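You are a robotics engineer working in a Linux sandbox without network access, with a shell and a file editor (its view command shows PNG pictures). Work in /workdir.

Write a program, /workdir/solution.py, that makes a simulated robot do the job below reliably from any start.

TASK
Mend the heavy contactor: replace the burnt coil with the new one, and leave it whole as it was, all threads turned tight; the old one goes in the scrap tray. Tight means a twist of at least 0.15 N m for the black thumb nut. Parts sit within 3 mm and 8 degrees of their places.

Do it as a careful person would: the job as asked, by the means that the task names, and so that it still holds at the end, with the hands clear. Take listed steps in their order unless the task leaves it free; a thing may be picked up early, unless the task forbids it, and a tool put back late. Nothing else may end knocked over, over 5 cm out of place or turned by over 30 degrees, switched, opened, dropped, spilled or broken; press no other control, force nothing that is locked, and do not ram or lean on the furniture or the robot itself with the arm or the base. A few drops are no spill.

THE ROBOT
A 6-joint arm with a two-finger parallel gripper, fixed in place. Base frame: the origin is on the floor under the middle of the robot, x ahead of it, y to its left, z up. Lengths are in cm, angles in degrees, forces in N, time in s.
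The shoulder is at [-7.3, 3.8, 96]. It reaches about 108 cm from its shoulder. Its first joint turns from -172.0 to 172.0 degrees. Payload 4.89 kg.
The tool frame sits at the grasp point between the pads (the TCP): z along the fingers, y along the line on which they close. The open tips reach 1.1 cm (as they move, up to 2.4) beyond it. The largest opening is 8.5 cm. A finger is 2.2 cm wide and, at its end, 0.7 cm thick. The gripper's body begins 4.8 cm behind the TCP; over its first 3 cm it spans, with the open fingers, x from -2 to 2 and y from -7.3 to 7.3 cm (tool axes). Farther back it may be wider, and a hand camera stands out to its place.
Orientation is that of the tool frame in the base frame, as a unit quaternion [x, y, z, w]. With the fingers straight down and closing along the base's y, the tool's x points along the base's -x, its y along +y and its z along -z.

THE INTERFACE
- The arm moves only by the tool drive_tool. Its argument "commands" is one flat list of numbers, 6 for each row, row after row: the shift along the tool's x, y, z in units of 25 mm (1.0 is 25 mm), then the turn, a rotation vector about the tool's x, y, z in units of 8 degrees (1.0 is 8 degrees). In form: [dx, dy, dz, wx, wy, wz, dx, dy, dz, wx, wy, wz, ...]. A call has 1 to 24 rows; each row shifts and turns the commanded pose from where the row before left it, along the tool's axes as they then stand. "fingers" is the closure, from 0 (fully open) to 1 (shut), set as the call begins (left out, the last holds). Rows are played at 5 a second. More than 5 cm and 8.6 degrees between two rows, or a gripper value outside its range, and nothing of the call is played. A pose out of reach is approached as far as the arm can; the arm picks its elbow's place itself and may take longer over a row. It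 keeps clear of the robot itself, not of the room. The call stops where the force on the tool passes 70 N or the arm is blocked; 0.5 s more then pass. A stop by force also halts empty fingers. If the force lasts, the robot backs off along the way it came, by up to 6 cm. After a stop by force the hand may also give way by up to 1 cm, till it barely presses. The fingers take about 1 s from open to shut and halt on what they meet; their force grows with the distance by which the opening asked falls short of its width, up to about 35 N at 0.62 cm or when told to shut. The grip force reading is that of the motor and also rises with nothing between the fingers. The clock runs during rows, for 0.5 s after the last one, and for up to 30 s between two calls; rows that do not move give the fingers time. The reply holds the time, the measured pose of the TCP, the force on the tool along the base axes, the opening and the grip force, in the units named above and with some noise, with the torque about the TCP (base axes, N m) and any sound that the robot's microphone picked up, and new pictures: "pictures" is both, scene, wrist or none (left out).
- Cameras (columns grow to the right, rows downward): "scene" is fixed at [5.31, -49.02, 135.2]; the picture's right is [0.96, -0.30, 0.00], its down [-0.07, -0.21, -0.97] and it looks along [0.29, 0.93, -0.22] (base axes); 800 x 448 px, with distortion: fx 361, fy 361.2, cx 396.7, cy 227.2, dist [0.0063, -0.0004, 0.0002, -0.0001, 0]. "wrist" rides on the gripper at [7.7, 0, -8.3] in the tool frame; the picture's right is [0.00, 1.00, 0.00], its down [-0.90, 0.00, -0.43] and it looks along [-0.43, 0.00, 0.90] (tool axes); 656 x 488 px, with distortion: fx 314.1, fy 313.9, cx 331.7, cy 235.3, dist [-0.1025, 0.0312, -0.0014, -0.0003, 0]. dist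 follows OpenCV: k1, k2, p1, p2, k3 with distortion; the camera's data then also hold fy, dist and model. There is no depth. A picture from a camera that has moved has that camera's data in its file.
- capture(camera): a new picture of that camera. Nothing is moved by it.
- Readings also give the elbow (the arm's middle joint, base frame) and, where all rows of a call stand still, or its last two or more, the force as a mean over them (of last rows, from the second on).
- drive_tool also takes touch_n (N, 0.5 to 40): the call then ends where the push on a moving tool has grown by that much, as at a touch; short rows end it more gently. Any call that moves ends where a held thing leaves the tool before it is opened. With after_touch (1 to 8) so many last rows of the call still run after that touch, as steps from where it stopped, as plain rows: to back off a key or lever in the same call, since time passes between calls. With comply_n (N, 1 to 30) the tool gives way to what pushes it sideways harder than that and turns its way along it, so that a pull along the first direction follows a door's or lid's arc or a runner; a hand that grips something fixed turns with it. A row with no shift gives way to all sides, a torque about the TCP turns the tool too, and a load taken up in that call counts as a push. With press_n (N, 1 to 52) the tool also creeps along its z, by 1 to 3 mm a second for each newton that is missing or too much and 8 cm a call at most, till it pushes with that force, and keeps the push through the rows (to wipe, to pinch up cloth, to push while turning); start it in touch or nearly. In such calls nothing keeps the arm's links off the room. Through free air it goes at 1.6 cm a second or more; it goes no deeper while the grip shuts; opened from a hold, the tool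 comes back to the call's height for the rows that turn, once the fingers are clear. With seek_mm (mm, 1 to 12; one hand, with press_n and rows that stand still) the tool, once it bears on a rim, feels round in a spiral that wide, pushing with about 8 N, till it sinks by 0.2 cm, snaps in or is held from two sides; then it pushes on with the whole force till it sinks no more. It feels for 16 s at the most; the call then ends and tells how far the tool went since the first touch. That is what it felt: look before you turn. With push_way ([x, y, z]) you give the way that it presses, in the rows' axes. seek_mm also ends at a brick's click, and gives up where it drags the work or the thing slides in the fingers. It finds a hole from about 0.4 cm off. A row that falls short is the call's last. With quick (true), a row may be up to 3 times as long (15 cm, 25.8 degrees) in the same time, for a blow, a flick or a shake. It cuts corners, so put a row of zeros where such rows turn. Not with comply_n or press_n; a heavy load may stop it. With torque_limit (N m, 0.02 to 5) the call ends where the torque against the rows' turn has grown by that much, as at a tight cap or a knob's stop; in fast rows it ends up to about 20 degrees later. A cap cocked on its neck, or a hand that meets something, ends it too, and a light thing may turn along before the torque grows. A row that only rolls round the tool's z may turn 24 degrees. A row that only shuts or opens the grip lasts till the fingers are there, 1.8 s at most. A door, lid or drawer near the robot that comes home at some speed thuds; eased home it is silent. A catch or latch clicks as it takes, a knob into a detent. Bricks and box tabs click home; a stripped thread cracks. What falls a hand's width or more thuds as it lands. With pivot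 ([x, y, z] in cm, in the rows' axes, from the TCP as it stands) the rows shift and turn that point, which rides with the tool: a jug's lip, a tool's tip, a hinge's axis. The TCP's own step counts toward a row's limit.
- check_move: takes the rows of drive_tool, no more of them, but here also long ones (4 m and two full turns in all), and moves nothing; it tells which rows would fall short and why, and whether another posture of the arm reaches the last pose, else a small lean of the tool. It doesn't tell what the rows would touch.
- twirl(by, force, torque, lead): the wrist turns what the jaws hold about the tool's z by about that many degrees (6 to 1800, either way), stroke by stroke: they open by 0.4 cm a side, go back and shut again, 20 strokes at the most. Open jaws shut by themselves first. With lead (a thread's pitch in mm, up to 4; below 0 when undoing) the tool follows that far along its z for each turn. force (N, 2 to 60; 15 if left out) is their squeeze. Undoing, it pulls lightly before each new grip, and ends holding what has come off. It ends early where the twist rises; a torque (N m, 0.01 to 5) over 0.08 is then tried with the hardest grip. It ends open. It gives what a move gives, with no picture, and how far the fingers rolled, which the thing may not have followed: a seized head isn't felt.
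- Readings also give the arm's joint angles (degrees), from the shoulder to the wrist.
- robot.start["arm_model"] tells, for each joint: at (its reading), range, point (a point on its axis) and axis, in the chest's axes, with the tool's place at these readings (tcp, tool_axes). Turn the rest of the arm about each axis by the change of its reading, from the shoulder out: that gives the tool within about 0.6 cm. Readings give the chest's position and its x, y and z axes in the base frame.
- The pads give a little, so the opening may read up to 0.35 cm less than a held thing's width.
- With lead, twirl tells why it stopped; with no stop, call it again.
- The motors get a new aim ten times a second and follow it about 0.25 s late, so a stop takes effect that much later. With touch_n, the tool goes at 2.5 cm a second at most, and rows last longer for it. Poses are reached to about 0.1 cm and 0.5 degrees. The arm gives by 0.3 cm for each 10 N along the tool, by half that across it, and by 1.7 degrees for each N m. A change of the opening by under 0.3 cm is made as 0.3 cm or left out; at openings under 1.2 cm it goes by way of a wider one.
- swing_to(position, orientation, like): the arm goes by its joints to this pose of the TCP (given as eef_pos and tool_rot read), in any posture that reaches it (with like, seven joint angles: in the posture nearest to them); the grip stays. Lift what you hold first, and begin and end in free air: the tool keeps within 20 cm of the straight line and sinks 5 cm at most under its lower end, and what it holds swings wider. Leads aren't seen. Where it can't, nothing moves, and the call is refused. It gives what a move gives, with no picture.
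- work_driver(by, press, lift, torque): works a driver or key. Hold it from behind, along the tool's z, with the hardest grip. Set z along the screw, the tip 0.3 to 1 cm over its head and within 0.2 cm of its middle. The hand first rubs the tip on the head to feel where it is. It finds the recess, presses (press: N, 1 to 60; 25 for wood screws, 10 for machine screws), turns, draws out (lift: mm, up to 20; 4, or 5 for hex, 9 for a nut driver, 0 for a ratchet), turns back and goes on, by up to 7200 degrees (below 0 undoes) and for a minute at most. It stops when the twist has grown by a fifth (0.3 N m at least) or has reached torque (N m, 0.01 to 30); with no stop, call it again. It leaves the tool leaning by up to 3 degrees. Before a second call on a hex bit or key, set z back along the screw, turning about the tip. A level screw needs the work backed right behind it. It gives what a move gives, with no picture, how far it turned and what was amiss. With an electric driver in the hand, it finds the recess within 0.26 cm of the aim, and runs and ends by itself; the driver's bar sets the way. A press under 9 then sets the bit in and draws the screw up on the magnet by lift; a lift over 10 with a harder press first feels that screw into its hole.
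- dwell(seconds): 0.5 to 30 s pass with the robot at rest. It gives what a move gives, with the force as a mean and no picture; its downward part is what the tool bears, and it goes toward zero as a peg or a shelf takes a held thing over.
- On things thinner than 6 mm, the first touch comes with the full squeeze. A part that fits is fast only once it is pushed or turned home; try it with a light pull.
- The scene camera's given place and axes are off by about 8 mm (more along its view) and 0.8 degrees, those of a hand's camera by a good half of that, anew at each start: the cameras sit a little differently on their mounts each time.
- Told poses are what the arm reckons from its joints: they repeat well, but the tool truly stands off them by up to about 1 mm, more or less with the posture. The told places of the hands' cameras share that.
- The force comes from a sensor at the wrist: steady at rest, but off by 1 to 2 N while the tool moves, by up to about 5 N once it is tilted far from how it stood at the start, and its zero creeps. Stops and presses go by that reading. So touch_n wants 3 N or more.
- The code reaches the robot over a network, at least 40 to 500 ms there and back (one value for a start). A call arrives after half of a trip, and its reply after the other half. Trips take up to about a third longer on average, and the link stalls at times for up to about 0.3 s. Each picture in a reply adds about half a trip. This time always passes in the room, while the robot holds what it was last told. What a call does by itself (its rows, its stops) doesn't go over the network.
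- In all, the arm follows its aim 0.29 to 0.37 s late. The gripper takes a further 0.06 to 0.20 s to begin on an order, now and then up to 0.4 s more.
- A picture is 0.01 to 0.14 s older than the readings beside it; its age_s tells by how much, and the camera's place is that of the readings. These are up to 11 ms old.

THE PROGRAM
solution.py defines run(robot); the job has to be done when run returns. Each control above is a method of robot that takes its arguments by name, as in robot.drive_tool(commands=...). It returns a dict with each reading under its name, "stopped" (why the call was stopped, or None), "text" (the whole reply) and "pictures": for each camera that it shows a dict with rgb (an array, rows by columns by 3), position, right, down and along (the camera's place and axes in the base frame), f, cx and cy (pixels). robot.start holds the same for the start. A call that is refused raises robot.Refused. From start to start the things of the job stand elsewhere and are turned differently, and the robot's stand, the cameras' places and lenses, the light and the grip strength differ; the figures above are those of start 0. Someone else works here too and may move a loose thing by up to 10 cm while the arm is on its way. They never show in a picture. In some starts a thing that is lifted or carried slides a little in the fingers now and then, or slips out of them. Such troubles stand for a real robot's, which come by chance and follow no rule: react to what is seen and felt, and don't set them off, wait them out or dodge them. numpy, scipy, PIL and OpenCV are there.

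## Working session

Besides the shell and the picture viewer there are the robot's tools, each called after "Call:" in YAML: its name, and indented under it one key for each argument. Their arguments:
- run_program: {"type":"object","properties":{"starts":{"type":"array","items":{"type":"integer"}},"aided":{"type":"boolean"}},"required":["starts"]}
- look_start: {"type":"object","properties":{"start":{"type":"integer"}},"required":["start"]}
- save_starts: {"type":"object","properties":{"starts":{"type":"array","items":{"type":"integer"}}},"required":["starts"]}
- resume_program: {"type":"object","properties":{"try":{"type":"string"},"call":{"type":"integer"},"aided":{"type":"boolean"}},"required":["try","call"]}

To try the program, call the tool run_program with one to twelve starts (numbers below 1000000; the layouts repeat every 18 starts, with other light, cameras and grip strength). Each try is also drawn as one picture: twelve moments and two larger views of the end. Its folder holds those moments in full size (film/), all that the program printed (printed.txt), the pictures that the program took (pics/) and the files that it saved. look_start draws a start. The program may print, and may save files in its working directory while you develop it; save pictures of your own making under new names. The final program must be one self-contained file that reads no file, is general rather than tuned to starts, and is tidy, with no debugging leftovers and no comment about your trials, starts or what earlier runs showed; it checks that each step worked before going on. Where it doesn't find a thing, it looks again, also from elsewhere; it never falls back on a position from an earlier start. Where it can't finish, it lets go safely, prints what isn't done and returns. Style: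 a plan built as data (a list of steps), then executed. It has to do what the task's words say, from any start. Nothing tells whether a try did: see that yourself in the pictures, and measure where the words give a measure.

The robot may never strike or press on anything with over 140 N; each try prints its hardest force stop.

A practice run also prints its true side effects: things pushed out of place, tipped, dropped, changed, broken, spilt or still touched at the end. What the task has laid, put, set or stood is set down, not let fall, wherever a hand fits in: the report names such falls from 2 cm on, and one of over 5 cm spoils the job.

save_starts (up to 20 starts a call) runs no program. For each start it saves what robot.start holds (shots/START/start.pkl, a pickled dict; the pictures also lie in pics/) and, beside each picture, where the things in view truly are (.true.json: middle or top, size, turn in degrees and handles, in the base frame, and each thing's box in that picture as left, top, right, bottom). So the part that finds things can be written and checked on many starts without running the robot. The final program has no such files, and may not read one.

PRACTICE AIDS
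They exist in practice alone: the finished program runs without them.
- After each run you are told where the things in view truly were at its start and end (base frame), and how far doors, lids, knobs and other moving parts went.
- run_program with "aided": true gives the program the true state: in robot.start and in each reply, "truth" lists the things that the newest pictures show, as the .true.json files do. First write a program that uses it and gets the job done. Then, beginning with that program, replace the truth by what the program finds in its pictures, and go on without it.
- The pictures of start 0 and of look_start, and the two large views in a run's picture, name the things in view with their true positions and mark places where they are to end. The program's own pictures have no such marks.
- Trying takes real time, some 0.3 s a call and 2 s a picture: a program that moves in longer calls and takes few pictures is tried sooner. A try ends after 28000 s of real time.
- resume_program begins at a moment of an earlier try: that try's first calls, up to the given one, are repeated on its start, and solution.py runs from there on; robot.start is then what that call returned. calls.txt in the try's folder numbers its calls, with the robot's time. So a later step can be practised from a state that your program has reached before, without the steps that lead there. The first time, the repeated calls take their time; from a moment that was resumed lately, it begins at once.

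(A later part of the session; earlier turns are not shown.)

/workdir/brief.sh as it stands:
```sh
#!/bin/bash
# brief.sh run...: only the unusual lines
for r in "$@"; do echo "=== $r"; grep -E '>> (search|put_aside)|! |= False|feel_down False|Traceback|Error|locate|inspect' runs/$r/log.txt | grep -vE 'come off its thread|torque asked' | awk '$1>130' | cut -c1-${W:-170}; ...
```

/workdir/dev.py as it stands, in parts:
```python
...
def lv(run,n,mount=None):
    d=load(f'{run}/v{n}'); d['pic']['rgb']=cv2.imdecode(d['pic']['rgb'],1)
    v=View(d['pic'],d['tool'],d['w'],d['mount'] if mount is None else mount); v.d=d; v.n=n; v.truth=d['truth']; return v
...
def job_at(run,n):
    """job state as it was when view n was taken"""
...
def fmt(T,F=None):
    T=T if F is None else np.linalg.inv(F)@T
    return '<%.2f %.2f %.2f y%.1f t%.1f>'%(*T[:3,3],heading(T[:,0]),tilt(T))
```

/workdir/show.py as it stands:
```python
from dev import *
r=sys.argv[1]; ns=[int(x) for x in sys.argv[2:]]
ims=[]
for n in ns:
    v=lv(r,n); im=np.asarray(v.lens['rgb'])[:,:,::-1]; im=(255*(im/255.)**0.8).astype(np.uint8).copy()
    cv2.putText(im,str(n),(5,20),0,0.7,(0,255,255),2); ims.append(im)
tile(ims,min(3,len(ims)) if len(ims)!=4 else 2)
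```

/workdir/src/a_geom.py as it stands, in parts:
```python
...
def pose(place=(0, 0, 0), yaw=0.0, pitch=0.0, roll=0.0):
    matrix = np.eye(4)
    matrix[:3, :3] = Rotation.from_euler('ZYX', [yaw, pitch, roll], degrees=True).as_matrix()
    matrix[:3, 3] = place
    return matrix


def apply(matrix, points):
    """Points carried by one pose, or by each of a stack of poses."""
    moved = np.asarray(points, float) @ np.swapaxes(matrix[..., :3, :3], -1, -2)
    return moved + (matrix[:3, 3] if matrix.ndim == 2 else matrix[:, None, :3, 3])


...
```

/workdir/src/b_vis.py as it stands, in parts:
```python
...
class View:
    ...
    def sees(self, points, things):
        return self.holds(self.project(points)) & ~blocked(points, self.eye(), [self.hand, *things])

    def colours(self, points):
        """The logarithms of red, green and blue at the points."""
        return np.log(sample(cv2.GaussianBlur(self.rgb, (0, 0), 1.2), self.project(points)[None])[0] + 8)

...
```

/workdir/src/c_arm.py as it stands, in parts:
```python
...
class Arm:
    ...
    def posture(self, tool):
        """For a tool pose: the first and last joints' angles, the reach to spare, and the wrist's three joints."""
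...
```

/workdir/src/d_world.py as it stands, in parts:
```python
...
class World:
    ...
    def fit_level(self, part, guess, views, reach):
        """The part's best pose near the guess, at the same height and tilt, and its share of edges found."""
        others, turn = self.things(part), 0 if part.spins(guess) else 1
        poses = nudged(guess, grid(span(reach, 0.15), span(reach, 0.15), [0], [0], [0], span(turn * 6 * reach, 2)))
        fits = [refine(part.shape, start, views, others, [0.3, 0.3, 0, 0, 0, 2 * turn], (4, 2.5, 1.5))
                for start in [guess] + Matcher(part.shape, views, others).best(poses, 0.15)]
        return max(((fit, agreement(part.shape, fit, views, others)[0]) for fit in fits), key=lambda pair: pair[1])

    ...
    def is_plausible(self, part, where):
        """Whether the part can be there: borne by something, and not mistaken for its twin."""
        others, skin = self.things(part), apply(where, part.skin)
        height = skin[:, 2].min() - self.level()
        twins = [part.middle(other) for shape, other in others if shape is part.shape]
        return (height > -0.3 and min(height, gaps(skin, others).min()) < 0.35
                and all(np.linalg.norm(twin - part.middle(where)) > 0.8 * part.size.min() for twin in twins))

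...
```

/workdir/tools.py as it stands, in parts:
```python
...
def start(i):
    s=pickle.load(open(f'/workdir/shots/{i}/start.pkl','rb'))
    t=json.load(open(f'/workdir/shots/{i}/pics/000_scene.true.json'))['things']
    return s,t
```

```bash
cd /workdir; W=150 ./brief.sh 013_start20{4,5,6,7}
```

```text
=== 013_start204
  516.0    ! TEST DROP right nut <5.12 2.77 13.17 y-119 t1>
  516.0    carry <9.00 8.00 0.00 y-0 t0> = False 
  516.0 >> put_aside
  519.3 >> search right nut
  532.6    locate right nut [v17 v18] = [[<5.09 -0.01 11.36 y29 t1> 0.98] [<5.09 -0.01 11.36 y14 t1> 0.98]] (6.9s)
  549.8    locate right nut [v19 v20] = [[<5.10 -0.01 11.40 y22 t1> 0.96] [<5.10 -0.00 11.40 y27 t1> 0.96]] (4.0s)
  549.8    inspect right nut = True (4.3s)
  660.0    ! heard thud
  660.0    ! TEST DROP terminal head <0.01 -4.88 12.33 y0 t0>
  660.0    carry <0.00 -11.00 0.00 y-0 t0> = False 
  660.0 >> put_aside
  661.8    ! heard thud, thud
  663.9 >> search terminal head
  674.3    locate terminal head [v29 v30] = [[<6.76 -16.69 5.01 y-9 t114> 0.57] [<7.94 -14.11 4.02 y-176 t154> 0.44]] (8.2s)
  693.4    locate terminal head [v31 v32] = [[<6.40 -15.63 4.59 y-178 t162> 0.34]] (4.9s)
  708.5    locate terminal head [v33 v34] = [[<-0.01 0.07 7.00 y-1 t0> 0.37]] (4.5s)
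  723.5    locate terminal head [v35 v36] = [] (3.1s)
  723.5    inspect terminal head = False (13.3s)
  742.1    locate terminal head [v37 v38 v39] = [[<16.49 -13.81 3.58 y180 t90> 0.35]] (19.7s)
  774.7    locate terminal head [v40 v41] = [[<17.18 -14.59 2.81 y-180 t169> 0.32]] (4.4s)
  774.7    inspect terminal head = False (4.7s)
  791.5    locate terminal head [v42 v43 v44] = [[<9.03 22.00 2.78 y159 t90> 0.46] [<9.00 22.01 2.81 y159 t91> 0.41]] (18.1s)
  819.6    locate terminal head [v45 v46] = [[<6.72 22.46 3.59 y170 t94> 0.44] [<8.99 21.95 2.78 y160 t90> 0.41]] (3.3s)
  834.4    locate terminal head [v47 v48] = [[<4.70 18.26 3.73 y-12 t148> 0.43]] (3.8s)
  834.4    inspect terminal head = False (7.7s)
  850.7    locate terminal head [v49 v50] = [] (9.9s)
  850.7    inspect terminal head = False 
  877.1    locate terminal head [v51 v52] = [[<35.00 -6.27 2.40 y89 t180> 0.67] [<44.68 -3.96 2.69 y86 t172> 0.57]] (8.9s)
  896.6    locate terminal head [v53 v54] = [] (2.1s)
  909.3    locate terminal head [v55 v56] = [[<45.09 -7.00 2.40 y89 t180> 0.51] [<45.11 -7.02 2.54 y88 t178> 0.44]] (2.4s)
  909.3    inspect terminal head = False (4.8s)
  909.3    search terminal head = False (96.8s)
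=== 013_start205
  545.0    ! TEST DROP terminal head <-1.69 4.66 12.34 y0 t0>
  545.0    carry <-4.00 11.00 0.00 y-0 t0> = False 
  545.0 >> put_aside
  548.3 >> search terminal head
  557.8    locate terminal head [v25 v26] = [[<0.09 -0.01 7.00 y180 t0> 1.05] [<0.09 -0.01 7.00 y-0 t0> 1.05]] (9.0s)
  576.3    locate terminal head [v27 v28] = [[<0.09 -0.04 7.00 y179 t0> 1.10] [<0.09 -0.04 7.00 y179 t0> 1.10]] (4.7s)
  576.3    inspect terminal head = True (5.0s)
  576.3 >> search magnet carrier
  590.3    locate magnet carrier [v29 v30] = [] (8.1s)
  590.3    inspect magnet carrier = False 
  615.5    locate magnet carrier [v31 v32 v33 v34] = [] (29.5s)
  615.5    inspect magnet carrier = False 
  660.0    locate magnet carrier [v35 v36 v37 v38] = [] (29.6s)
  660.0    inspect magnet carrier = False 
  694.2    locate magnet carrier [v39] = [] (7.3s)
  694.2    inspect magnet carrier = False 
  713.7    locate magnet carrier [v40 v41] = [] (14.7s)
  713.7    inspect magnet carrier = False 
  713.7    search magnet carrier = False (90.4s)
  852.8    ! TEST DROP new coil <0.04 0.06 8.36 y-180 t0>
  852.8    carry <0.00 0.00 1.80 y180 t0> = False 
  852.8 >> put_aside
  855.6 >> search new coil
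  865.5    locate new coil [v59 v60] = [[<-1.42 13.65 2.57 y22 t3> 0.48] [<-1.87 13.05 2.51 y-154 t18> 0.49]] (5.7s)
  881.2    locate new coil [v61 v62] = [[<-1.40 13.82 5.30 y23 t180> 0.44] [<-1.52 13.79 2.42 y22 t3> 0.43]] (3.3s)
  893.7    locate new coil [v63 v64] = [[<-3.32 14.84 5.51 y73 t116> 0.37] [<-2.32 12.52 4.27 y73 t64> 0.37]] (3.3s)
  906.7    locate new coil [v65 v66] = [[<-2.44 -1.34 11.48 y74 t39> 0.30]] (3.1s)
  906.7    inspect new coil = False (10.4s)
  926.9    locate new coil [v67 v68 v69 v70] = [[<2.92 17.62 3.47 y106 t160> 0.82] [<3.78 18.06 0.85 y106 t20> 0.83]] (15.7s)
  953.3    locate new coil [v71 v72] = [[<2.90 17.63 3.45 y105 t161> 0.89] [<2.89 17.63 3.41 y106 t164> 0.88]] (3.5s)
  953.3    inspect new coil = True (3.7s)
  953.3 >> search terminal head
  966.4    locate terminal head [v73 v74] = [[<-5.10 12.97 0.00 y21 t0> 0.99] [<-5.10 12.97 0.00 y-159 t0> 0.99]] (6.8s)
  982.6    locate terminal head [v75 v76] = [[<-5.09 12.95 0.00 y-159 t0> 1.01] [<-5.09 12.95 0.00 y-159 t0> 1.01]] (3.9s)
  982.6    inspect terminal head = True (4.0s)
  998.9    pick new coil = False 
  998.9 >> search new coil
 1011.0    locate new coil [v78 v79] = [[<2.89 17.67 3.51 y105 t162> 0.91] [<3.58 17.74 0.91 y105 t15> 0.85]] (5.4s)
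 1026.4    locate new coil [v80 v81] = [[<2.86 17.61 3.43 y-75 t161> 0.88] [<2.86 17.61 3.44 y105 t161> 0.88]] (3.3s)
 1026.4    inspect new coil = True (3.5s)
 1039.6    pick new coil = False 
 1039.6 >> search new coil
 1051.9    locate new coil [v83 v84] = [[<2.90 17.64 3.43 y105 t162> 0.89] [<3.64 17.73 0.74 y105 t16> 0.88]] (6.0s)
 1066.2    locate new coil [v85 v86] = [[<2.89 17.62 3.48 y105 t161> 0.91] [<3.80 17.84 0.82 y105 t19> 0.91]] (3.4s)
 1066.2    inspect new coil = True (3.6s)
 1088.5    ! call 180 stopped in row 17: the arm was blocked (forearm on something outside) <8.55 13.36 7.89 y-1 t119> w 5.81
 1088.5    carry <7.60 13.00 2.29 y90 t90> = False 
 1088.5 >> put_aside
 1092.5    carry <9.00 14.00 2.39 y-0 t92> = False 
 1109.7 >> search new coil
 1121.9    locate new coil [v89 v90] = [[<27.02 12.19 2.29 y-180 t90> 0.89] [<27.02 12.19 2.29 y-180 t90> 0.89]] (5.4s)
 1133.7    locate new coil [v91 v92] = [[<27.00 12.19 2.29 y-180 t90> 0.91] [<27.00 12.19 2.29 y-180 t90> 0.91]] (2.8s)
 1133.7    inspect new coil = True (3.0s)
 1133.7 >> search scrap tray
 1146.8    locate scrap tray [v93 v94] = [[<17.90 -6.10 0.00 y-178 t0> 0.68] [<17.85 -6.10 -0.09 y-178 t1> 0.59]] (3.0s)
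 1159.3    locate scrap tray [v95 v96] = [[<17.88 -5.87 0.00 y-178 t0> 0.95] [<17.89 -5.87 0.06 y-178 t0> 0.88]] (2.3s)
 1159.3    inspect scrap tray = True (2.5s)
 1183.5    ! call 204 stopped in row 6: the arm was blocked (forearm on something outside) <26.00 12.54 8.74 y-2 t122> w 2.81
 1184.5      feel_down False short 5.29 slide 0.09 xy [ 0.54 -0.23] F [0.9, 1.5, -1.3] w 2.81
 1184.5    set_down <27.00 10.60 2.89 y-90 t90> bench = False 
 1184.5 >> put_aside
 1202.6 >> search new coil
 1215.2    locate new coil [v100 v101] = [[<26.99 12.08 2.89 y-99 t90> 0.83] [<26.99 12.08 2.89 y104 t90> 0.83]] (5.0s)
 1227.7    locate new coil [v102 v103] = [[<26.99 11.98 2.89 y98 t90> 0.76] [<27.00 11.98 2.89 y35 t90> 0.76]] (2.7s)
 1227.7    inspect new coil = True (2.9s)
=== 013_start206
  542.4    ! TEST DROP arc cover <0.02 -10.97 4.06 y0 t0>
  542.4    carry <0.00 -11.00 0.00 y0 t0> = False 
  542.4 >> put_aside
  546.1 >> search arc cover
  555.7    locate arc cover [v23 v24] = [[<-0.15 -8.32 0.00 y-4 t0> 1.04] [<-0.15 -8.32 0.00 y176 t0> 1.04]] (8.5s)
  573.9    locate arc cover [v25 v26] = [[<-0.14 -8.32 0.00 y176 t0> 1.04] [<-0.14 -8.32 0.00 y-4 t0> 1.04]] (5.1s)
  573.9    inspect arc cover = True (5.4s)
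  679.5    ! TEST DROP burnt coil <8.67 -4.97 9.34 y-0 t0>
  679.5    carry <20.10 -2.28 0.40 y-1 t0> = False 
  679.5 >> put_aside
  682.4 >> search burnt coil
  692.3    locate burnt coil [v41 v42] = [] (8.2s)
  692.3    inspect burnt coil = False 
  717.8    locate burnt coil [v43 v44 v45 v46] = [] (24.4s)
  717.8    inspect burnt coil = False 
  757.3    locate burnt coil [v47 v48 v49 v50] = [] (23.7s)
  757.3    inspect burnt coil = False 
  785.5    locate burnt coil [v51] = [] (6.7s)
  785.5    inspect burnt coil = False 
  804.6    locate burnt coil [v52 v53] = [] (10.5s)
  804.6    inspect burnt coil = False 
  804.6    search burnt coil = False (74.8s)
=== 013_start207
  498.1    ! TEST DROP right nut <6.34 2.03 13.38 y24 t0>
  498.1    carry <11.00 10.00 0.00 y0 t0> = False 
  498.1 >> put_aside
  501.3 >> search right nut
  509.4    locate right nut [v19 v20] = [[<5.12 0.01 11.38 y48 t0> 0.98] [<5.12 0.01 11.37 y103 t0> 0.98]] (6.6s)
  524.8    locate right nut [v21 v22] = [[<5.09 0.01 11.37 y-11 t1> 0.94] [<5.08 0.02 11.37 y21 t1> 0.94]] (3.8s)
  524.8    inspect right nut = True (4.1s)
  630.2    ! TEST DROP terminal head <0.06 -2.41 13.42 y0 t0>
  630.2    carry <0.00 -11.00 0.00 y0 t0> = False 
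  630.2 >> put_aside
  633.4 >> search terminal head
  642.6    locate terminal head [v31 v32] = [[<-0.09 0.03 7.00 y-180 t0> 1.11] [<-0.09 0.03 7.00 y0 t0> 1.11]] (8.4s)
  660.0    locate terminal head [v33 v34] = [[<-0.09 0.05 7.00 y0 t0> 1.09] [<-0.09 0.05 7.00 y0 t0> 1.09]] (5.7s)
  660.0    inspect terminal head = True (5.9s)
  660.0 >> search magnet carrier
  674.8    locate magnet carrier [v35 v36] = [] (8.9s)
  674.8    inspect magnet carrier = False 
  700.4    locate magnet carrier [v37 v38 v39 v40] = [] (30.1s)
  700.4    inspect magnet carrier = False 
  744.9    locate magnet carrier [v41 v42 v43 v44] = [] (29.3s)
  744.9    inspect magnet carrier = False 
  778.6    locate magnet carrier [v45] = [] (7.7s)
  778.6    inspect magnet carrier = False 
  798.4    locate magnet carrier [v46 v47] = [] (11.1s)
  798.4    inspect magnet carrier = False 
  798.4    search magnet carrier = False (88.6s)
  843.3    ! TEST DROP magnet carrier <11.63 3.08 10.13 y0 t0>
  843.3    carry <15.00 4.00 0.00 y0 t0> = False 
  843.3 >> put_aside
  846.5 >> search magnet carrier
  856.1    locate magnet carrier [v53 v54] = [[<24.56 0.05 1.98 y122 t90> 0.71] [<24.58 0.05 1.90 y122 t90> 0.64]] (7.0s)
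  872.5    locate magnet carrier [v55 v56] = [[<24.58 0.06 1.98 y122 t90> 0.73] [<24.58 0.06 1.98 y122 t90> 0.73]] (3.7s)
  872.5    inspect magnet carrier = True (3.9s)
  872.5 >> search scrap tray
  885.3    locate scrap tray [v57 v58] = [[<17.24 -14.29 0.00 y140 t0> 0.93] [<17.23 -14.29 0.02 y140 t0> 0.85]] (3.1s)
  897.8    locate scrap tray [v59 v60] = [[<17.23 -14.31 0.00 y140 t0> 0.90] [<17.23 -14.31 0.00 y140 t0> 0.89]] (2.5s)
  897.8    inspect scrap tray = True (2.7s)
  921.5 >> search magnet carrier
  933.8    locate magnet carrier [v64 v65] = [[<24.98 1.12 3.97 y103 t90> 0.67] [<24.98 1.12 3.97 y-101 t90> 0.67]] (4.9s)
  947.9    locate magnet carrier [v66 v67] = [[<24.97 1.07 3.97 y60 t90> 0.65] [<24.97 1.06 3.97 y77 t90> 0.64]] (2.3s)
  947.9    inspect magnet carrier = True (2.5s)
```

```bash
cd /workdir && W=140 ./brief.sh 013_start20{8,9} 013_start210 | grep -v -E 'inspect.*True|>> put_aside|carry' | cut -c1-130; grep -E 'shift|choose|DROP|! call|pick|search .* =' runs/013_start211/log.txt | awk '$1>500' | cut -c1-150 | head -90
```

```text
=== 013_start208
  756.9    ! TEST DROP arc cover <14.99 -9.01 4.08 y-0 t0>
  760.3 >> search arc cover
  769.7    locate arc cover [v54 v55] = [[<14.92 -9.61 0.00 y1 t0> 1.03] [<14.92 -9.61 0.00 y-179 t0> 1.03]] (8.4s)
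  787.5    locate arc cover [v56 v57] = [[<14.92 -9.64 0.00 y-179 t0> 1.04] [<14.92 -9.64 0.00 y1 t0> 1.04]] (5.3s)
=== 013_start209
  293.1    ! heard thud
  293.1    ! TEST DROP left nut <-12.17 -0.03 7.53 y-140 t0>
  295.6 >> search left nut
  303.5    locate left nut [v16 v17] = [] (6.8s)
  303.5    inspect left nut = False 
  324.6    locate left nut [v18 v19 v20 v21] = [[<-9.08 -16.63 1.41 y-19 t180> 0.80] [<-9.08 -16.62 1.41 y9 t180> 0.80]] (16.8s)
  351.3    locate left nut [v22 v23] = [[<-9.09 -16.67 1.41 y-16 t180> 0.90] [<-9.09 -16.67 1.41 y-6 t180> 0.90]] (2.7s)
  633.7    ! TEST DROP arc cover <1.78 -1.68 13.39 y0 t0>
  636.9 >> search arc cover
  646.4    locate arc cover [v35 v36] = [[<-0.04 -0.01 9.40 y0 t0> 1.05] [<-0.04 -0.01 9.40 y0 t0> 1.05]] (8.8s)
  664.1    locate arc cover [v37 v38] = [[<-0.05 0.01 9.40 y0 t0> 1.07] [<-0.05 0.01 9.40 y0 t0> 1.07]] (5.2s)
  744.2    ! TEST DROP left spring <-12.02 -5.98 4.02 y-0 t0>
  746.8 >> search left spring
  755.9    locate left spring [v50 v51] = [[<-10.69 -6.09 0.00 y-22 t0> 0.84] [<-10.69 -6.10 0.00 y-15 t0> 0.82]] (6.6s)
  771.7    locate left spring [v52 v53] = [[<-10.70 -6.09 0.00 y-17 t0> 0.96] [<-10.70 -6.09 0.00 y-17 t0> 0.96]] (3.7s)
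  788.1    ! heard thud
  788.1    ! TEST DROP right spring <-11.97 -0.02 7.60 y45 t0>
  790.7 >> search right spring
  800.4    locate right spring [v56 v57] = [[<-12.86 -0.89 0.90 y115 t86> 0.61] [<-12.86 -0.89 0.88 y114 t86> 0.61]] (6.9s)
  816.4    locate right spring [v58 v59] = [[<-13.29 -1.16 0.56 y74 t58> 0.61] [<-11.65 -0.28 1.72 y74 t121> 0.61]] (2.8s)
  855.5    ! TEST DROP burnt coil <7.81 8.82 4.08 y-12 t0>
  858.1 >> search burnt coil
  868.2    locate burnt coil [v65 v66] = [[<3.54 8.75 2.29 y15 t90> 0.83] [<4.24 6.04 2.29 y15 t90> 0.81]] (7.2s)
  884.5    locate burnt coil [v67 v68] = [[<4.23 6.03 2.29 y14 t90> 0.87] [<4.23 6.03 2.29 y14 t90> 0.87]] (4.0s)
  933.6    ! call 170 stopped in row 12: the held thing left the tool <19.67 4.48 8.66 y102 t164> w 3.75
  936.6 >> search burnt coil
  943.7    locate burnt coil [v74 v75] = [[<22.20 -1.30 3.49 y89 t179> 0.98] [<22.20 -1.30 3.50 y89 t179> 0.98]] (6.2s)
  957.1    locate burnt coil [v76 v77] = [[<22.19 -1.31 3.50 y89 t180> 0.99] [<22.19 -1.31 3.50 y89 t180> 0.99]] (3.3s)
  998.1    pick burnt coil = False 
  998.1 >> search burnt coil
 1010.0    locate burnt coil [v83 v84] = [] (4.5s)
 1010.0    inspect burnt coil = False 
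 1031.9    locate burnt coil [v85 v86 v87 v88] = [[<26.05 -0.86 2.29 y-45 t90> 0.80] [<26.02 -0.87 2.35 y-45 t89> 0.75]] (18.1s)
 1061.0    locate burnt coil [v89 v90] = [[<26.01 -0.87 2.29 y135 t90> 0.90] [<26.01 -0.87 2.29 y135 t90> 0.90]] (2.6s)
 1085.7 >> search burnt coil
 1091.0    ! heard thud
 1097.8    locate burnt coil [v94 v95] = [] (5.3s)
 1097.8    inspect burnt coil = False 
 1122.6    locate burnt coil [v96 v97 v98 v99] = [] (19.3s)
 1122.6    inspect burnt coil = False 
 1156.2    locate burnt coil [v100 v101 v102 v103] = [] (17.8s)
 1156.2    inspect burnt coil = False 
 1178.4    locate burnt coil [v104] = [[<-0.60 -0.81 2.59 y-4 t19> 0.51]] (5.3s)
 1194.2    locate burnt coil [v105 v106] = [] (3.5s)
 1194.2    inspect burnt coil = False (3.8s)
 1211.5    locate burnt coil [v107 v108] = [] (9.3s)
 1211.5    inspect burnt coil = False 
 1211.5    search burnt coil = False (61.8s)
=== 013_start210
  530.0    ! TEST DROP right nut <6.37 2.63 13.11 y44 t1>
  533.4 >> search right nut
  541.4    locate right nut [v18 v19] = [[<5.12 -0.00 11.44 y-44 t1> 0.99] [<5.11 0.01 11.43 y-38 t1> 0.98]] (6.2s)
  554.9    locate right nut [v20 v21] = [[<5.09 -0.03 11.39 y26 t2> 0.95] [<5.09 -0.02 11.39 y12 t2> 0.95]] (4.5s)
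  655.1    ! TEST DROP terminal head <0.06 0.01 13.43 y-0 t0>
  658.5 >> search terminal head
  668.1    locate terminal head [v30 v31] = [[<0.09 -0.04 7.67 y0 t4> 0.98] [<0.09 -0.04 7.67 y0 t4> 0.98]] (8.9s)
  686.4    locate terminal head [v32 v33] = [[<0.09 -0.05 7.65 y-180 t4> 0.97] [<0.09 -0.05 7.65 y0 t4> 0.97]] (4.6s)
  686.4 >> search magnet carrier
  700.4    locate magnet carrier [v34 v35] = [] (9.1s)
  700.4    inspect magnet carrier = False 
  736.3    locate magnet carrier [v36 v37 v38 v39] = [] (27.3s)
  736.3    inspect magnet carrier = False 
  781.4    locate magnet carrier [v40 v41 v42] = [] (21.1s)
  781.4    inspect magnet carrier = False 
  814.2    locate magnet carrier [v43 v44] = [[<-22.86 -11.30 2.28 y87 t75> 0.47]] (12.0s)
  836.3    locate magnet carrier [v45 v46] = [] (2.6s)
  836.3    inspect magnet carrier = False (2.8s)
  851.1    locate magnet carrier [v47 v48] = [] (11.3s)
  851.1    inspect magnet carrier = False 
  851.1    search magnet carrier = False (85.1s)
  941.3    ! TEST DROP right spring <-9.93 -7.98 3.12 y0 t0>
  941.3      feel_down False short 3.12 slide 0.00 xy [ 0.06 -0.04] F [-0.9, 0.0, 0.5] w 0.0
  941.3    set_down <-10.00 -8.00 0.00 y0 t0> bench = False 
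  944.7 >> search right spring
  954.2    locate right spring [v60 v61] = [[<-9.98 -7.95 0.00 y52 t0> 1.03] [<-9.97 -7.96 0.00 y120 t0> 1.03]] (4.4s)
  968.0    locate right spring [v62 v63] = [[<-9.97 -7.96 0.00 y74 t0> 1.03] [<-9.97 -7.97 0.00 y130 t0> 1.03]] (1.8s)
  503.0    ! call 41 it has come off its thread and is still held <5.13 -0.06 14.88 y69 t180> w 2.39
  505.4    pick right nut = True 
  521.4    shift arc cover <-0.00 -0.00 9.40 y0 t0> bench call 48
  521.4    choose_grasp arc cover bench = Grasp(<-0.00 -0.00 12.00 y-180 t180> w3.0 o4.6 -> <-3.00 11.00 0.00 y0 t0> bench) 
  531.9    pick arc cover = True 
  541.6    shift terminal head <-0.00 -0.00 7.00 y0 t0> bench call 56
  541.6    choose_grasp terminal head bench = Grasp(<-0.00 -0.00 9.22 y-180 t180> w5.6 o7.2 -> <-0.00 -11.00 0.00 y0 t0> bench) 
  552.1    pick terminal head = True 
  562.6    shift magnet carrier <-0.00 -0.00 5.40 y0 t0> bench call 64
  562.6    choose_grasp magnet carrier bench = Grasp(<-0.00 -0.00 8.04 y-180 t180> w4.0 o5.6 -> <-13.00 -10.00 0.00 y0 t0> bench) 
  573.6    pick magnet carrier = True 
  584.3    shift left spring <-2.00 -0.00 4.60 y0 t0> bench call 72
  584.3    choose_grasp left spring bench = Grasp(<-2.00 -0.00 7.28 y0 t180> w1.5 o3.1 -> <-12.00 5.00 0.00 y0 t0> bench) 
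  599.9    pick left spring = True 
  610.1    shift right spring <2.00 -0.00 4.60 y0 t0> bench call 81
  610.1    choose_grasp right spring bench = Grasp(<2.00 -0.00 7.28 y0 t180> w1.5 o3.1 -> <9.00 -10.00 0.00 y0 t0> bench) 
  621.3    pick right spring = True 
  631.8    shift burnt coil <-0.00 -0.00 1.80 y0 t0> tray call 89
  631.8    choose_grasp burnt coil tray = Grasp(<-0.00 -0.00 4.35 y0 t180> w4.6 o6.2 -> <15.88 -2.40 0.40 y-0 t0> tray) 
  642.6    pick burnt coil = True 
  647.2    ! TEST DROP burnt coil <8.30 -4.62 9.92 y-0 t0>
  746.6    search burnt coil = True (42.2s)
  778.6    search terminal head = True (13.8s)
  809.4    search right spring = True (10.6s)
  836.6    search scrap tray = True (7.6s)
  836.6    shift burnt coil <9.37 -8.70 3.40 y54 t160> tray call 131
  836.6    choose_grasp burnt coil tray = Grasp(<9.00 -9.20 3.41 y-138 t143> w4.6 o6.2 -> <13.40 -13.00 2.89 y-163 t90> bench) (1.5s)
  854.8    pick burnt coil = True 
  906.8    search right spring = True (10.7s)
  906.8    shift burnt coil <13.40 -12.93 2.89 y-162 t90> tray call 149
  906.8    choose_grasp burnt coil tray = Grasp(<10.91 -12.96 3.66 y1 t132> w4.6 o6.2 -> <20.46 1.11 0.40 y121 t0> tray) 
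  920.5    pick burnt coil = True 
  931.3    shift new coil <9.54 12.65 0.00 y77 t0> seat call 156
  931.3    choose_grasp new coil seat = Grasp(<9.54 12.65 2.55 y-103 t180> w4.6 o6.2 -> <-0.00 -0.00 1.80 y0 t0> seat) 
  943.1    pick new coil = True 
  955.0    shift right spring <16.64 -3.93 0.68 y29 t90> seat call 164
  955.0    choose_grasp right spring seat = Grasp(<16.99 -4.99 2.66 y-151 t172> w2.2 o3.8 -> <11.39 -9.08 0.68 y34 t90> bench) (1.3s)
  965.9    pick right spring = False 
  991.2    search right spring = True (7.9s)
  991.2    shift right spring <17.64 -5.91 1.69 y31 t90> seat call 175
  991.2    choose_grasp right spring seat = Grasp(<16.55 -4.05 3.82 y120 t156> w1.5 o3.1 -> <14.00 -11.00 0.00 y0 t0> bench) 
 1001.1    pick right spring = False 
 1192.3    search right spring = True (51.4s)
 1192.3    shift right spring <17.58 -5.87 1.48 y31 t90> seat call 214
 1192.3    choose_grasp right spring seat = Grasp(<16.46 -4.03 3.60 y121 t156> w1.5 o3.1 -> <14.00 -11.00 0.00 y0 t0> bench) 
 1206.3    pick right spring = False 
 1368.6    search right spring = True (46.1s)
 1368.6    shift right spring <17.72 -5.83 1.07 y32 t90> seat call 250
 1368.6    choose_grasp right spring seat = Grasp(<16.58 -4.00 3.20 y122 t156> w1.5 o2.2 -> <23.00 -10.00 0.00 y0 t0> bench) 
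 1382.9    pick right spring = False 
 1552.8    search right spring = True (48.6s)
 1552.8    shift right spring <16.74 -3.82 1.10 y-149 t90> seat call 287
 1552.8    choose_grasp right spring seat = Grasp(<17.31 -4.76 2.95 y121 t180> w1.5 o3.1 -> <11.52 -9.01 0.70 y-154 t90> bench) 
 1560.7    pick right spring = False 
 1588.1    search right spring = True (8.3s)
 1588.1    shift right spring <2.07 0.20 4.52 y-178 t12> seat call 295
 1588.1    choose_grasp right spring seat = Grasp(<1.81 0.38 7.25 y-180 t176> w1.5 o3.1 -> <9.00 -8.00 0.00 y180 t0> bench) (0.9s)
 1595.6    pick right spring = False 
 1814.0    search right spring = True (55.8s)
 1814.0    shift right spring <42.88 6.85 0.69 y180 t90> seat call 339
 1814.0    choose_grasp right spring seat = Grasp(<42.89 7.95 2.55 y-90 t180> w1.5 o3.1 -> <25.12 13.91 0.69 y-174 t90> bench) 
 1825.9    pick right spring = True 
 1860.1    search right spring = True (7.1s)
 1860.1    shift right spring <25.29 14.04 0.70 y-165 t90> seat call 352
 1860.1    choose_grasp right spring seat = Grasp(<25.01 15.11 2.55 y-75 t180> w1.5 o3.1 -> <25.54 14.04 0.70 y-150 t90> bench) 
 1873.3    pick right spring = True 
 1882.0    shift right spring <25.62 13.93 0.70 y-150 t90> seat call 359
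 1882.0    choose_grasp right spring seat = Grasp(<25.07 14.88 2.55 y-60 t180> w1.5 o3.1 -> <25.54 14.04 0.70 y-150 t90> bench) 
 1892.8    pick right spring = True 
 1925.4    search right spring = True (6.6s)
 1925.4    shift right spring <25.56 13.92 0.68 y-149 t90> seat call 373
 1925.4    choose_grasp right spring seat = Grasp(<25.00 14.87 2.55 y-59 t180> w1.5 o3.1 -> <25.55 14.05 0.68 y-150 t90> bench) 
 1932.2    pick right spring = False 
 1932.2    shift right spring <25.24 14.37 0.68 y-150 t90> seat call 374
 1932.2    choose_grasp right spring seat = Grasp(<24.70 15.32 2.55 y-60 t180> w1.5 o3.1 -> <25.55 14.05 0.68 y-150 t90> bench) 
 1942.8    pick right spring = True 
 1946.0    ! TEST DROP right spring <25.61 14.03 4.74 y-150 t90>
 1970.8    search right spring = True (6.7s)
 1970.8    shift right spring <24.71 16.68 0.69 y-161 t90> seat call 387
 1970.8    choose_grasp right spring seat = Grasp(<25.42 14.65 2.80 y-71 t156> w1.5 o3.1 -> <25.00 15.00 0.00 y-135 t0> bench) 
 1978.6    pick right spring = False 
```

```bash
cd /workdir && cat > t22.py <<'E'
from dev import *
def truth_pose(v,name):
    for t in v.truth or []:
        if t['name']==name: return t
r='013_start206'; j=job_at(r,42); w=j.world; p=w.parts['burnt coil']; V=[lv(r,n,j.arm.mount) for n in (41,42,43,44,45,46)]
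print(truth_pose(V[0],'burnt coil'))
T=pose((35.1,-55.8,74),164); print(fmt(T,w.frame))
T,s=w.fit_level(p,T,V[:2],1.0); print(fmt(T,w.frame),s,w.is_plausible(p,T))
for v in V:
    skin,things=apply(T,p.skin),w.things(p)+[(p.shape,T)]
    c=v.colours(skin)[v.sees(skin,things)]-w.bench.wood
    print(v.n,len(c), len(c) and (np.percentile(c[:,1],25),np.median(c[:,2]-c[:,0])))
print(w.bench.wood)
E
python3 t22.py; python3 show.py 013_start206 41 42 43
```

```text
{'name': 'burnt coil', 'centre': [35.1, -55.8, 75.7], 'size': [5.8, 4.6, 3.5], 'yaw': 164.0, 'tilt': 0, 'foot_top_z': [74.0, 77.5]}
<3.61 -9.74 -0.01 y-60.9 t0.0>
<3.65 -9.75 -0.01 y-60.8 t0.0> 0.9654654093153552 True
41 140 (np.float32(-0.8259076), np.float32(-0.38298965))
42 191 (np.float32(-1.3219956), np.float32(-0.4007039))
43 196 (np.float32(-1.0314324), np.float32(-0.35791802))
44 203 (np.float32(-0.95631623), np.float32(-0.31470633))
45 197 (np.float32(-1.2020288), np.float32(-0.54891753))
46 167 (np.float32(-1.0599562), np.float32(-0.50610423))
[5.1165895 4.964046  4.758759 ]
```

View /workdir/v.png

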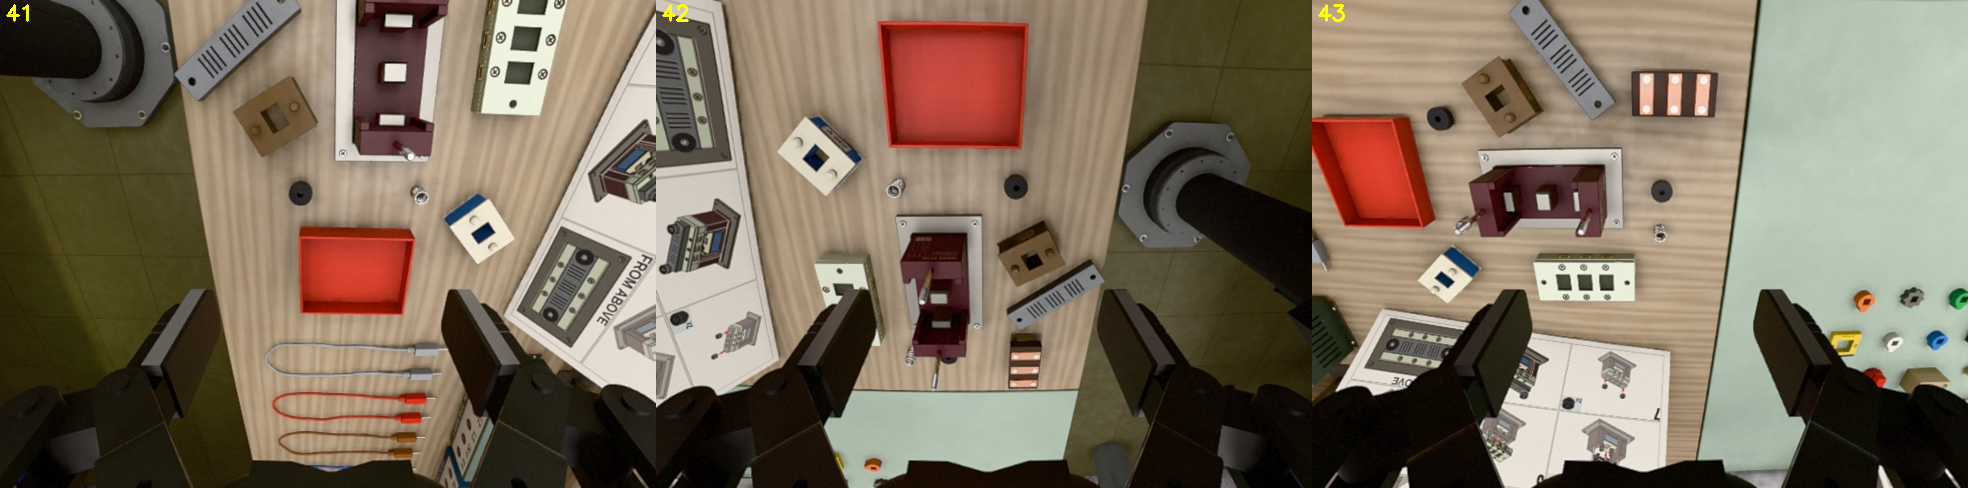

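```bash
cd /workdir && ls runs/013_start205 | grep -v pkl; ls runs/013_start205/film; grep -n -E '^ *(179|180|181|204|22[0-9])[ :.]' runs/013_start205/calls.txt | cut -c1-200 | head; awk '$1>1066' runs/013_start205/log.txt | grep -v fit_level | cut -c1-170; echo; awk '$1>897' runs/013_start207/log.txt | grep -v -E 'fit_level|locate' | cut -c1-170
```

```text
calls.txt
film
film.png
log.txt
pics
printed.txt
solution.py
00_0s.png
01_24s.png
02_47s.png
03_96s.png
04_261s.png
05_390s.png
06_524s.png
07_648s.png
08_772s.png
09_953s.png
10_1130s.png
11_1264s.png
179:179 1084.0 s drive_tool
180:180 1088.5 s drive_tool
181:181 1092.5 s drive_tool
204:204 1183.5 s drive_tool
220:220 1246.8 s drive_tool
221:221 1251.2 s drive_tool
222:222 1254.5 s drive_tool
223:223 1255.7 s drive_tool
224:224 1257.1 s drive_tool
225:225 1258.6 s drive_tool
 1066.2    locate new coil [v85 v86] = [[<2.89 17.62 3.48 y105 t161> 0.91] [<3.80 17.84 0.82 y105 t19> 0.91]] (3.4s)
 1066.2    inspect new coil = True (3.6s)
 1066.2    search new coil = True (9.8s)
 1066.2    shift new coil <2.89 17.62 3.48 y105 t161> seat call 175
 1066.2    choose_grasp new coil seat = Grasp(<3.47 17.76 3.07 y15 t172> w5.8 o7.4 -> <7.60 13.00 2.29 y90 t90> bench) (1.7s)
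 1084.0    pick new coil = True 
 1088.5    ! call 180 stopped in row 17: the arm was blocked (forearm on something outside) <8.55 13.36 7.89 y-1 t119> w 5.81
 1088.5    carry <7.60 13.00 2.29 y90 t90> = False 
 1088.5 >> put_aside
 1092.5    carry <9.00 14.00 2.39 y-0 t92> = False 
 1102.7    carry <27.00 12.00 2.39 y180 t92> = True 
 1106.1      feel_down True short 0.13 slide 0.00 xy [ 0.11 -0.  ] F [-2.1, 2.8, 2.4] w 5.81
 1106.1    set_down <27.00 12.00 2.39 y180 t92> bench = True 
 1109.7 >> search new coil
 1121.9    locate new coil [v89 v90] = [[<27.02 12.19 2.29 y-180 t90> 0.89] [<27.02 12.19 2.29 y-180 t90> 0.89]] (5.4s)
 1133.7    locate new coil [v91 v92] = [[<27.00 12.19 2.29 y-180 t90> 0.91] [<27.00 12.19 2.29 y-180 t90> 0.91]] (2.8s)
 1133.7    inspect new coil = True (3.0s)
 1133.7    search new coil = True (8.5s)
 1133.7 >> search scrap tray
 1146.8    locate scrap tray [v93 v94] = [[<17.90 -6.10 0.00 y-178 t0> 0.68] [<17.85 -6.10 -0.09 y-178 t1> 0.59]] (3.0s)
 1159.3    locate scrap tray [v95 v96] = [[<17.88 -5.87 0.00 y-178 t0> 0.95] [<17.89 -5.87 0.06 y-178 t0> 0.88]] (2.3s)
 1159.3    inspect scrap tray = True (2.5s)
 1159.3    search scrap tray = True (5.8s)
 1159.3    shift new coil <27.00 12.19 2.29 y-180 t90> seat call 198
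 1159.3    choose_grasp new coil seat = Grasp(<27.72 13.59 3.45 y0 t148> w2.8 o4.4 -> <27.00 10.60 2.89 y-90 t90> bench) 
 1177.0    pick new coil = True 
 1181.0    carry <27.00 10.60 2.89 y-90 t90> = True 
 1183.5    ! call 204 stopped in row 6: the arm was blocked (forearm on something outside) <26.00 12.54 8.74 y-2 t122> w 2.81
 1184.5      feel_down False short 5.29 slide 0.09 xy [ 0.54 -0.23] F [0.9, 1.5, -1.3] w 2.81
 1184.5    set_down <27.00 10.60 2.89 y-90 t90> bench = False 
 1184.5 >> put_aside
 1195.8    carry <27.00 12.00 2.89 y-180 t89> = True 
 1199.6      feel_down True short -0.20 slide 0.00 xy [0.01 0.  ] F [-2.5, 3.4, 1.8] w 2.81
 1199.6    set_down <27.00 12.00 2.89 y-180 t89> bench = True 
 1202.6 >> search new coil
 1215.2    locate new coil [v100 v101] = [[<26.99 12.08 2.89 y-99 t90> 0.83] [<26.99 12.08 2.89 y104 t90> 0.83]] (5.0s)
 1227.7    locate new coil [v102 v103] = [[<26.99 11.98 2.89 y98 t90> 0.76] [<27.00 11.98 2.89 y35 t90> 0.76]] (2.7s)
 1227.7    inspect new coil = True (2.9s)
 1227.7    search new coil = True (8.1s)
 1227.7    shift new coil <26.99 11.98 2.89 y98 t90> seat call 216
 1227.7    choose_grasp new coil seat = Grasp(<24.51 11.87 3.66 y2 t132> w4.6 o6.2 -> <27.00 12.00 0.00 y180 t0> bench) 
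 1246.8    pick new coil = True 
 1251.2    carry <27.00 12.00 0.00 y180 t0> = True 
 1254.5      feel_down True short 0.08 slide 0.00 xy [-0.06 -0.12] F [-0.8, 0.8, -2.7] w 4.59
 1254.5    set_down <27.00 12.00 0.00 y180 t0> bench = True 
 1257.1    shift new coil <27.16 11.94 0.00 y-180 t0> seat call 224
 1257.1    choose_grasp new coil seat = Grasp(<27.16 11.94 2.55 y0 t180> w4.6 o6.2 -> <0.00 0.00 1.80 y180 t0> seat) 
 1263.5 END frame [ 64.06 -10.98  74.03] -89.94 mount [-0.07 -0.41  0.04 -0.6  -0.07 -0.05]

  897.8    inspect scrap tray = True (2.7s)
  897.8    search scrap tray = True (6.0s)
  897.8    shift magnet carrier <24.58 0.06 1.98 y-58 t90> bench call 126
  897.8    choose_grasp magnet carrier bench = Grasp(<23.94 -1.55 2.89 y122 t132> w2.8 o4.4 -> <24.99 0.99 3.98 y-135 t90> bench) 
  911.0    pick magnet carrier = True 
  915.2    carry <24.99 0.99 3.98 y-135 t90> = True 
  918.7      feel_down True short 0.05 slide 0.00 xy [-0.01  0.  ] F [-0.3, -1.1, 2.6] w 2.82
  918.7    set_down <24.99 0.99 3.98 y-135 t90> bench = True 
  921.5 >> search magnet carrier
  947.9    inspect magnet carrier = True (2.5s)
  947.9    search magnet carrier = True (7.6s)
  947.9    shift magnet carrier <24.97 1.07 3.97 y-44 t90> bench call 140
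  947.9    choose_grasp magnet carrier bench = Grasp(<23.27 -0.68 4.93 y-134 t140> w4.0 o5.6 -> <23.00 1.00 0.00 y0 t0> bench) 
  961.4    pick magnet carrier = True 
  966.1    carry <23.00 1.00 0.00 y0 t0> = True 
  969.9      feel_down True short -0.08 slide 0.00 xy [-0.06  0.05] F [0.9, 0.5, -1.0] w 4.0
  969.9    set_down <23.00 1.00 0.00 y0 t0> bench = True 
  973.3 >> take_out left spring
  973.3    shift left spring <-2.00 0.00 4.60 y0 t0> bench call 147
  973.3    choose_grasp left spring bench = Grasp(<-2.00 0.00 7.28 y-180 t180> w1.5 o3.1 -> <-12.00 0.00 0.00 y0 t0> bench) 
  978.1 END frame [ 68.96 -15.96  74.01] -90.03 mount [-0.3   0.   -0.03 -0.28 -0.01  0.14]
```

View /workdir/runs/013_start205/film.png

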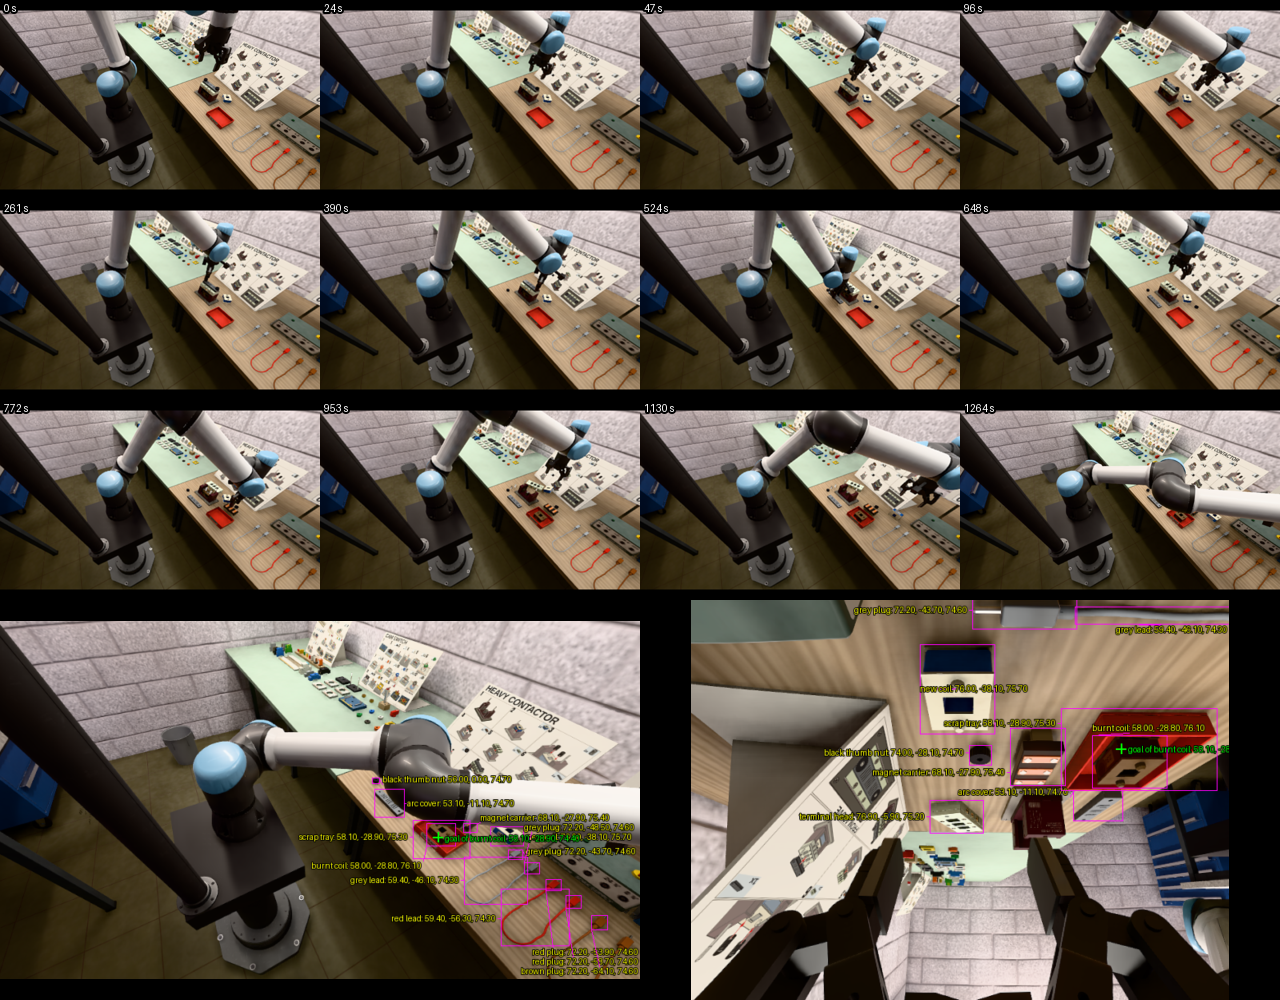

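```bash
cd /workdir && cat > t23.py <<'E'
from dev import *
r='013_start205'; j=job_at(r,87); w=j.world; a=j.arm; Fi=np.linalg.inv(w.frame)
print(j.arm.robot.start['arm_model'])
for n in range(86,110):
    try: v=lv(r,n)
    except: break
    p=a.posture(v.tool); print(n,v.d['call'],fmt(v.tool,w.frame),'first %.0f last %.0f spare %.1f'%p[:3],apply(Fi,p.joints).round(0).tolist())
E
python3 t23.py; cat > extra.py <<'E'
def _run(robot): print(robot.start['joint angles'],robot.start['elbow'],robot.start['eef_pos'],robot.start['tool_rot'],robot.start['text'][:300])
E
cp solution.py /tmp/sol.py; cat > solution.py <<'E'
def run(robot): print(robot.start['joint angles'],robot.start['elbow'],robot.start['eef_pos'],robot.start['tool_rot'],robot.start['stopped'])
E
rm extra.py
```

```text
{'at': [74.0, 8.43, 0.0, 94.42, 102.86, 89.99, 74.02], 'range': [[-170.0, 170.0], [-95.0, 112.0], [0.0, 0.0], [2.0, 164.0], [-66.0, 273.0], [-170.0, 170.0], [-175.0, 175.0]], 'point': [[6.0, 0.0, 0.0], [-7.27, 3.8, 0.0], [-7.27, 3.8, 0.0], [7.04, 6.18, 42.04], [17.58, 42.92, 33.32], [5.37, 46.42, 33.32], [8.12, 56.03, 23.32]], 'axis': [[0.0, 0.0, 1.0], [-0.9613, 0.2756, 0.0], [0.0, 0.0, 0.0], [-0.9613, 0.2756, 0.0], [0.9613, -0.2756, 0.0], [-0.2756, -0.9613, -0.0001], [-0.0002, 0.0002, -1.0]], 'slides': [False, False, False, False, False, False, False], 'tcp': [8.12, 56.04, 9.12], 'tool_axes': [[-1.0, 0.0003, 0.0002], [0.0003, 1.0, 0.0002], [-0.0002, 0.0002, -1.0]]}
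86 175 <0.44 14.88 15.53 y-135.2 t179.7> first -19 last 26 spare 16.7 [[0.0, 15.0, 40.0], [-3.0, 5.0, 40.0], [10.0, 1.0, 40.0]]
87 177 <4.21 18.07 8.51 y14.8 t172.1> first -23 last -128 spare 12.2 [[7.0, 19.0, 32.0], [3.0, 10.0, 34.0], [16.0, 5.0, 34.0]]
88 178 <3.51 17.72 3.19 y15.5 t172.0> first -23 last -128 spare 13.4 [[7.0, 19.0, 27.0], [3.0, 10.0, 28.0], [15.0, 5.0, 28.0]]
89 188 <26.88 12.13 22.92 y89.9 t179.6> first -38 last 142 spare 8.6 [[27.0, 12.0, 47.0], [21.0, 4.0, 47.0], [31.0, -4.0, 47.0]]
90 190 <26.81 8.10 22.94 y-90.1 t179.8> first -40 last -40 spare 11.9 [[27.0, 8.0, 47.0], [20.0, 0.0, 47.0], [31.0, -8.0, 47.0]]
91 191 <27.01 13.62 15.47 y-90.1 t179.8> first -37 last -37 spare 9.4 [[27.0, 14.0, 40.0], [21.0, 6.0, 40.0], [32.0, -2.0, 40.0]]
92 192 <23.01 13.61 15.47 y-180.0 t179.9> first -35 last 55 spare 11.3 [[23.0, 14.0, 40.0], [17.0, 5.0, 40.0], [28.0, -2.0, 40.0]]
93 193 <17.98 -6.50 23.01 y-180.0 t179.9> first -42 last 47 spare 27.8 [[18.0, -7.0, 47.0], [11.0, -14.0, 47.0], [21.0, -23.0, 47.0]]
94 195 <22.00 -6.54 22.95 y-0.1 t179.8> first -45 last -135 spare 25.9 [[22.0, -7.0, 47.0], [15.0, -14.0, 47.0], [24.0, -23.0, 47.0]]
95 196 <17.86 -6.08 15.52 y-0.1 t179.8> first -42 last -132 spare 30.6 [[18.0, -6.0, 40.0], [11.0, -13.0, 40.0], [21.0, -22.0, 40.0]]
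96 198 <13.91 -6.14 15.52 y179.9 t179.8> first -39 last 51 spare 32.3 [[14.0, -6.0, 40.0], [8.0, -14.0, 40.0], [18.0, -22.0, 40.0]]
97 200 <30.67 13.60 8.10 y0.2 t147.9> first -46 last -141 spare 1.1 [[44.0, 14.0, 29.0], [37.0, 7.0, 33.0], [46.0, -2.0, 33.0]]
98 201 <27.37 13.53 3.51 y0.3 t148.0> first -44 last -139 spare 3.7 [[40.0, 13.0, 24.0], [34.0, 7.0, 28.0], [43.0, -2.0, 28.0]]
99 205 <26.01 12.54 8.77 y-1.6 t121.9> first -24 last -129 spare 18.7 [[5.0, 12.0, 22.0], [2.0, 5.0, 16.0], [14.0, -1.0, 16.0]]
100 212 <27.00 12.08 22.92 y90.1 t179.8> first -38 last 142 spare 8.6 [[27.0, 12.0, 47.0], [21.0, 4.0, 47.0], [31.0, -4.0, 47.0]]
101 214 <26.95 8.10 22.98 y-90.3 t179.7> first -40 last -40 spare 12.0 [[27.0, 8.0, 47.0], [21.0, 0.0, 47.0], [31.0, -8.0, 47.0]]
102 215 <25.54 11.96 15.51 y-89.7 t179.7> first -37 last -38 spare 11.6 [[26.0, 12.0, 40.0], [20.0, 4.0, 40.0], [30.0, -4.0, 40.0]]
103 216 <22.77 14.86 15.49 y135.1 t179.9> first -34 last 100 spare 10.2 [[23.0, 15.0, 40.0], [17.0, 7.0, 40.0], [28.0, -1.0, 40.0]]
104 218 <20.40 11.69 7.34 y2.7 t132.2> first -22 last -124 spare 21.8 [[2.0, 11.0, 24.0], [-1.0, 2.0, 19.0], [11.0, -3.0, 19.0]]
105 219 <23.99 12.07 4.18 y3.4 t132.0> first -25 last -129 spare 20.5 [[6.0, 11.0, 20.0], [2.0, 3.0, 16.0], [15.0, -3.0, 16.0]]
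106 224 <30.77 11.80 5.71 y0.2 t138.3> first -48 last -146 spare 0.0 [[47.0, 12.0, 24.0], [41.0, 6.0, 29.0], [50.0, -4.0, 29.0]]
```

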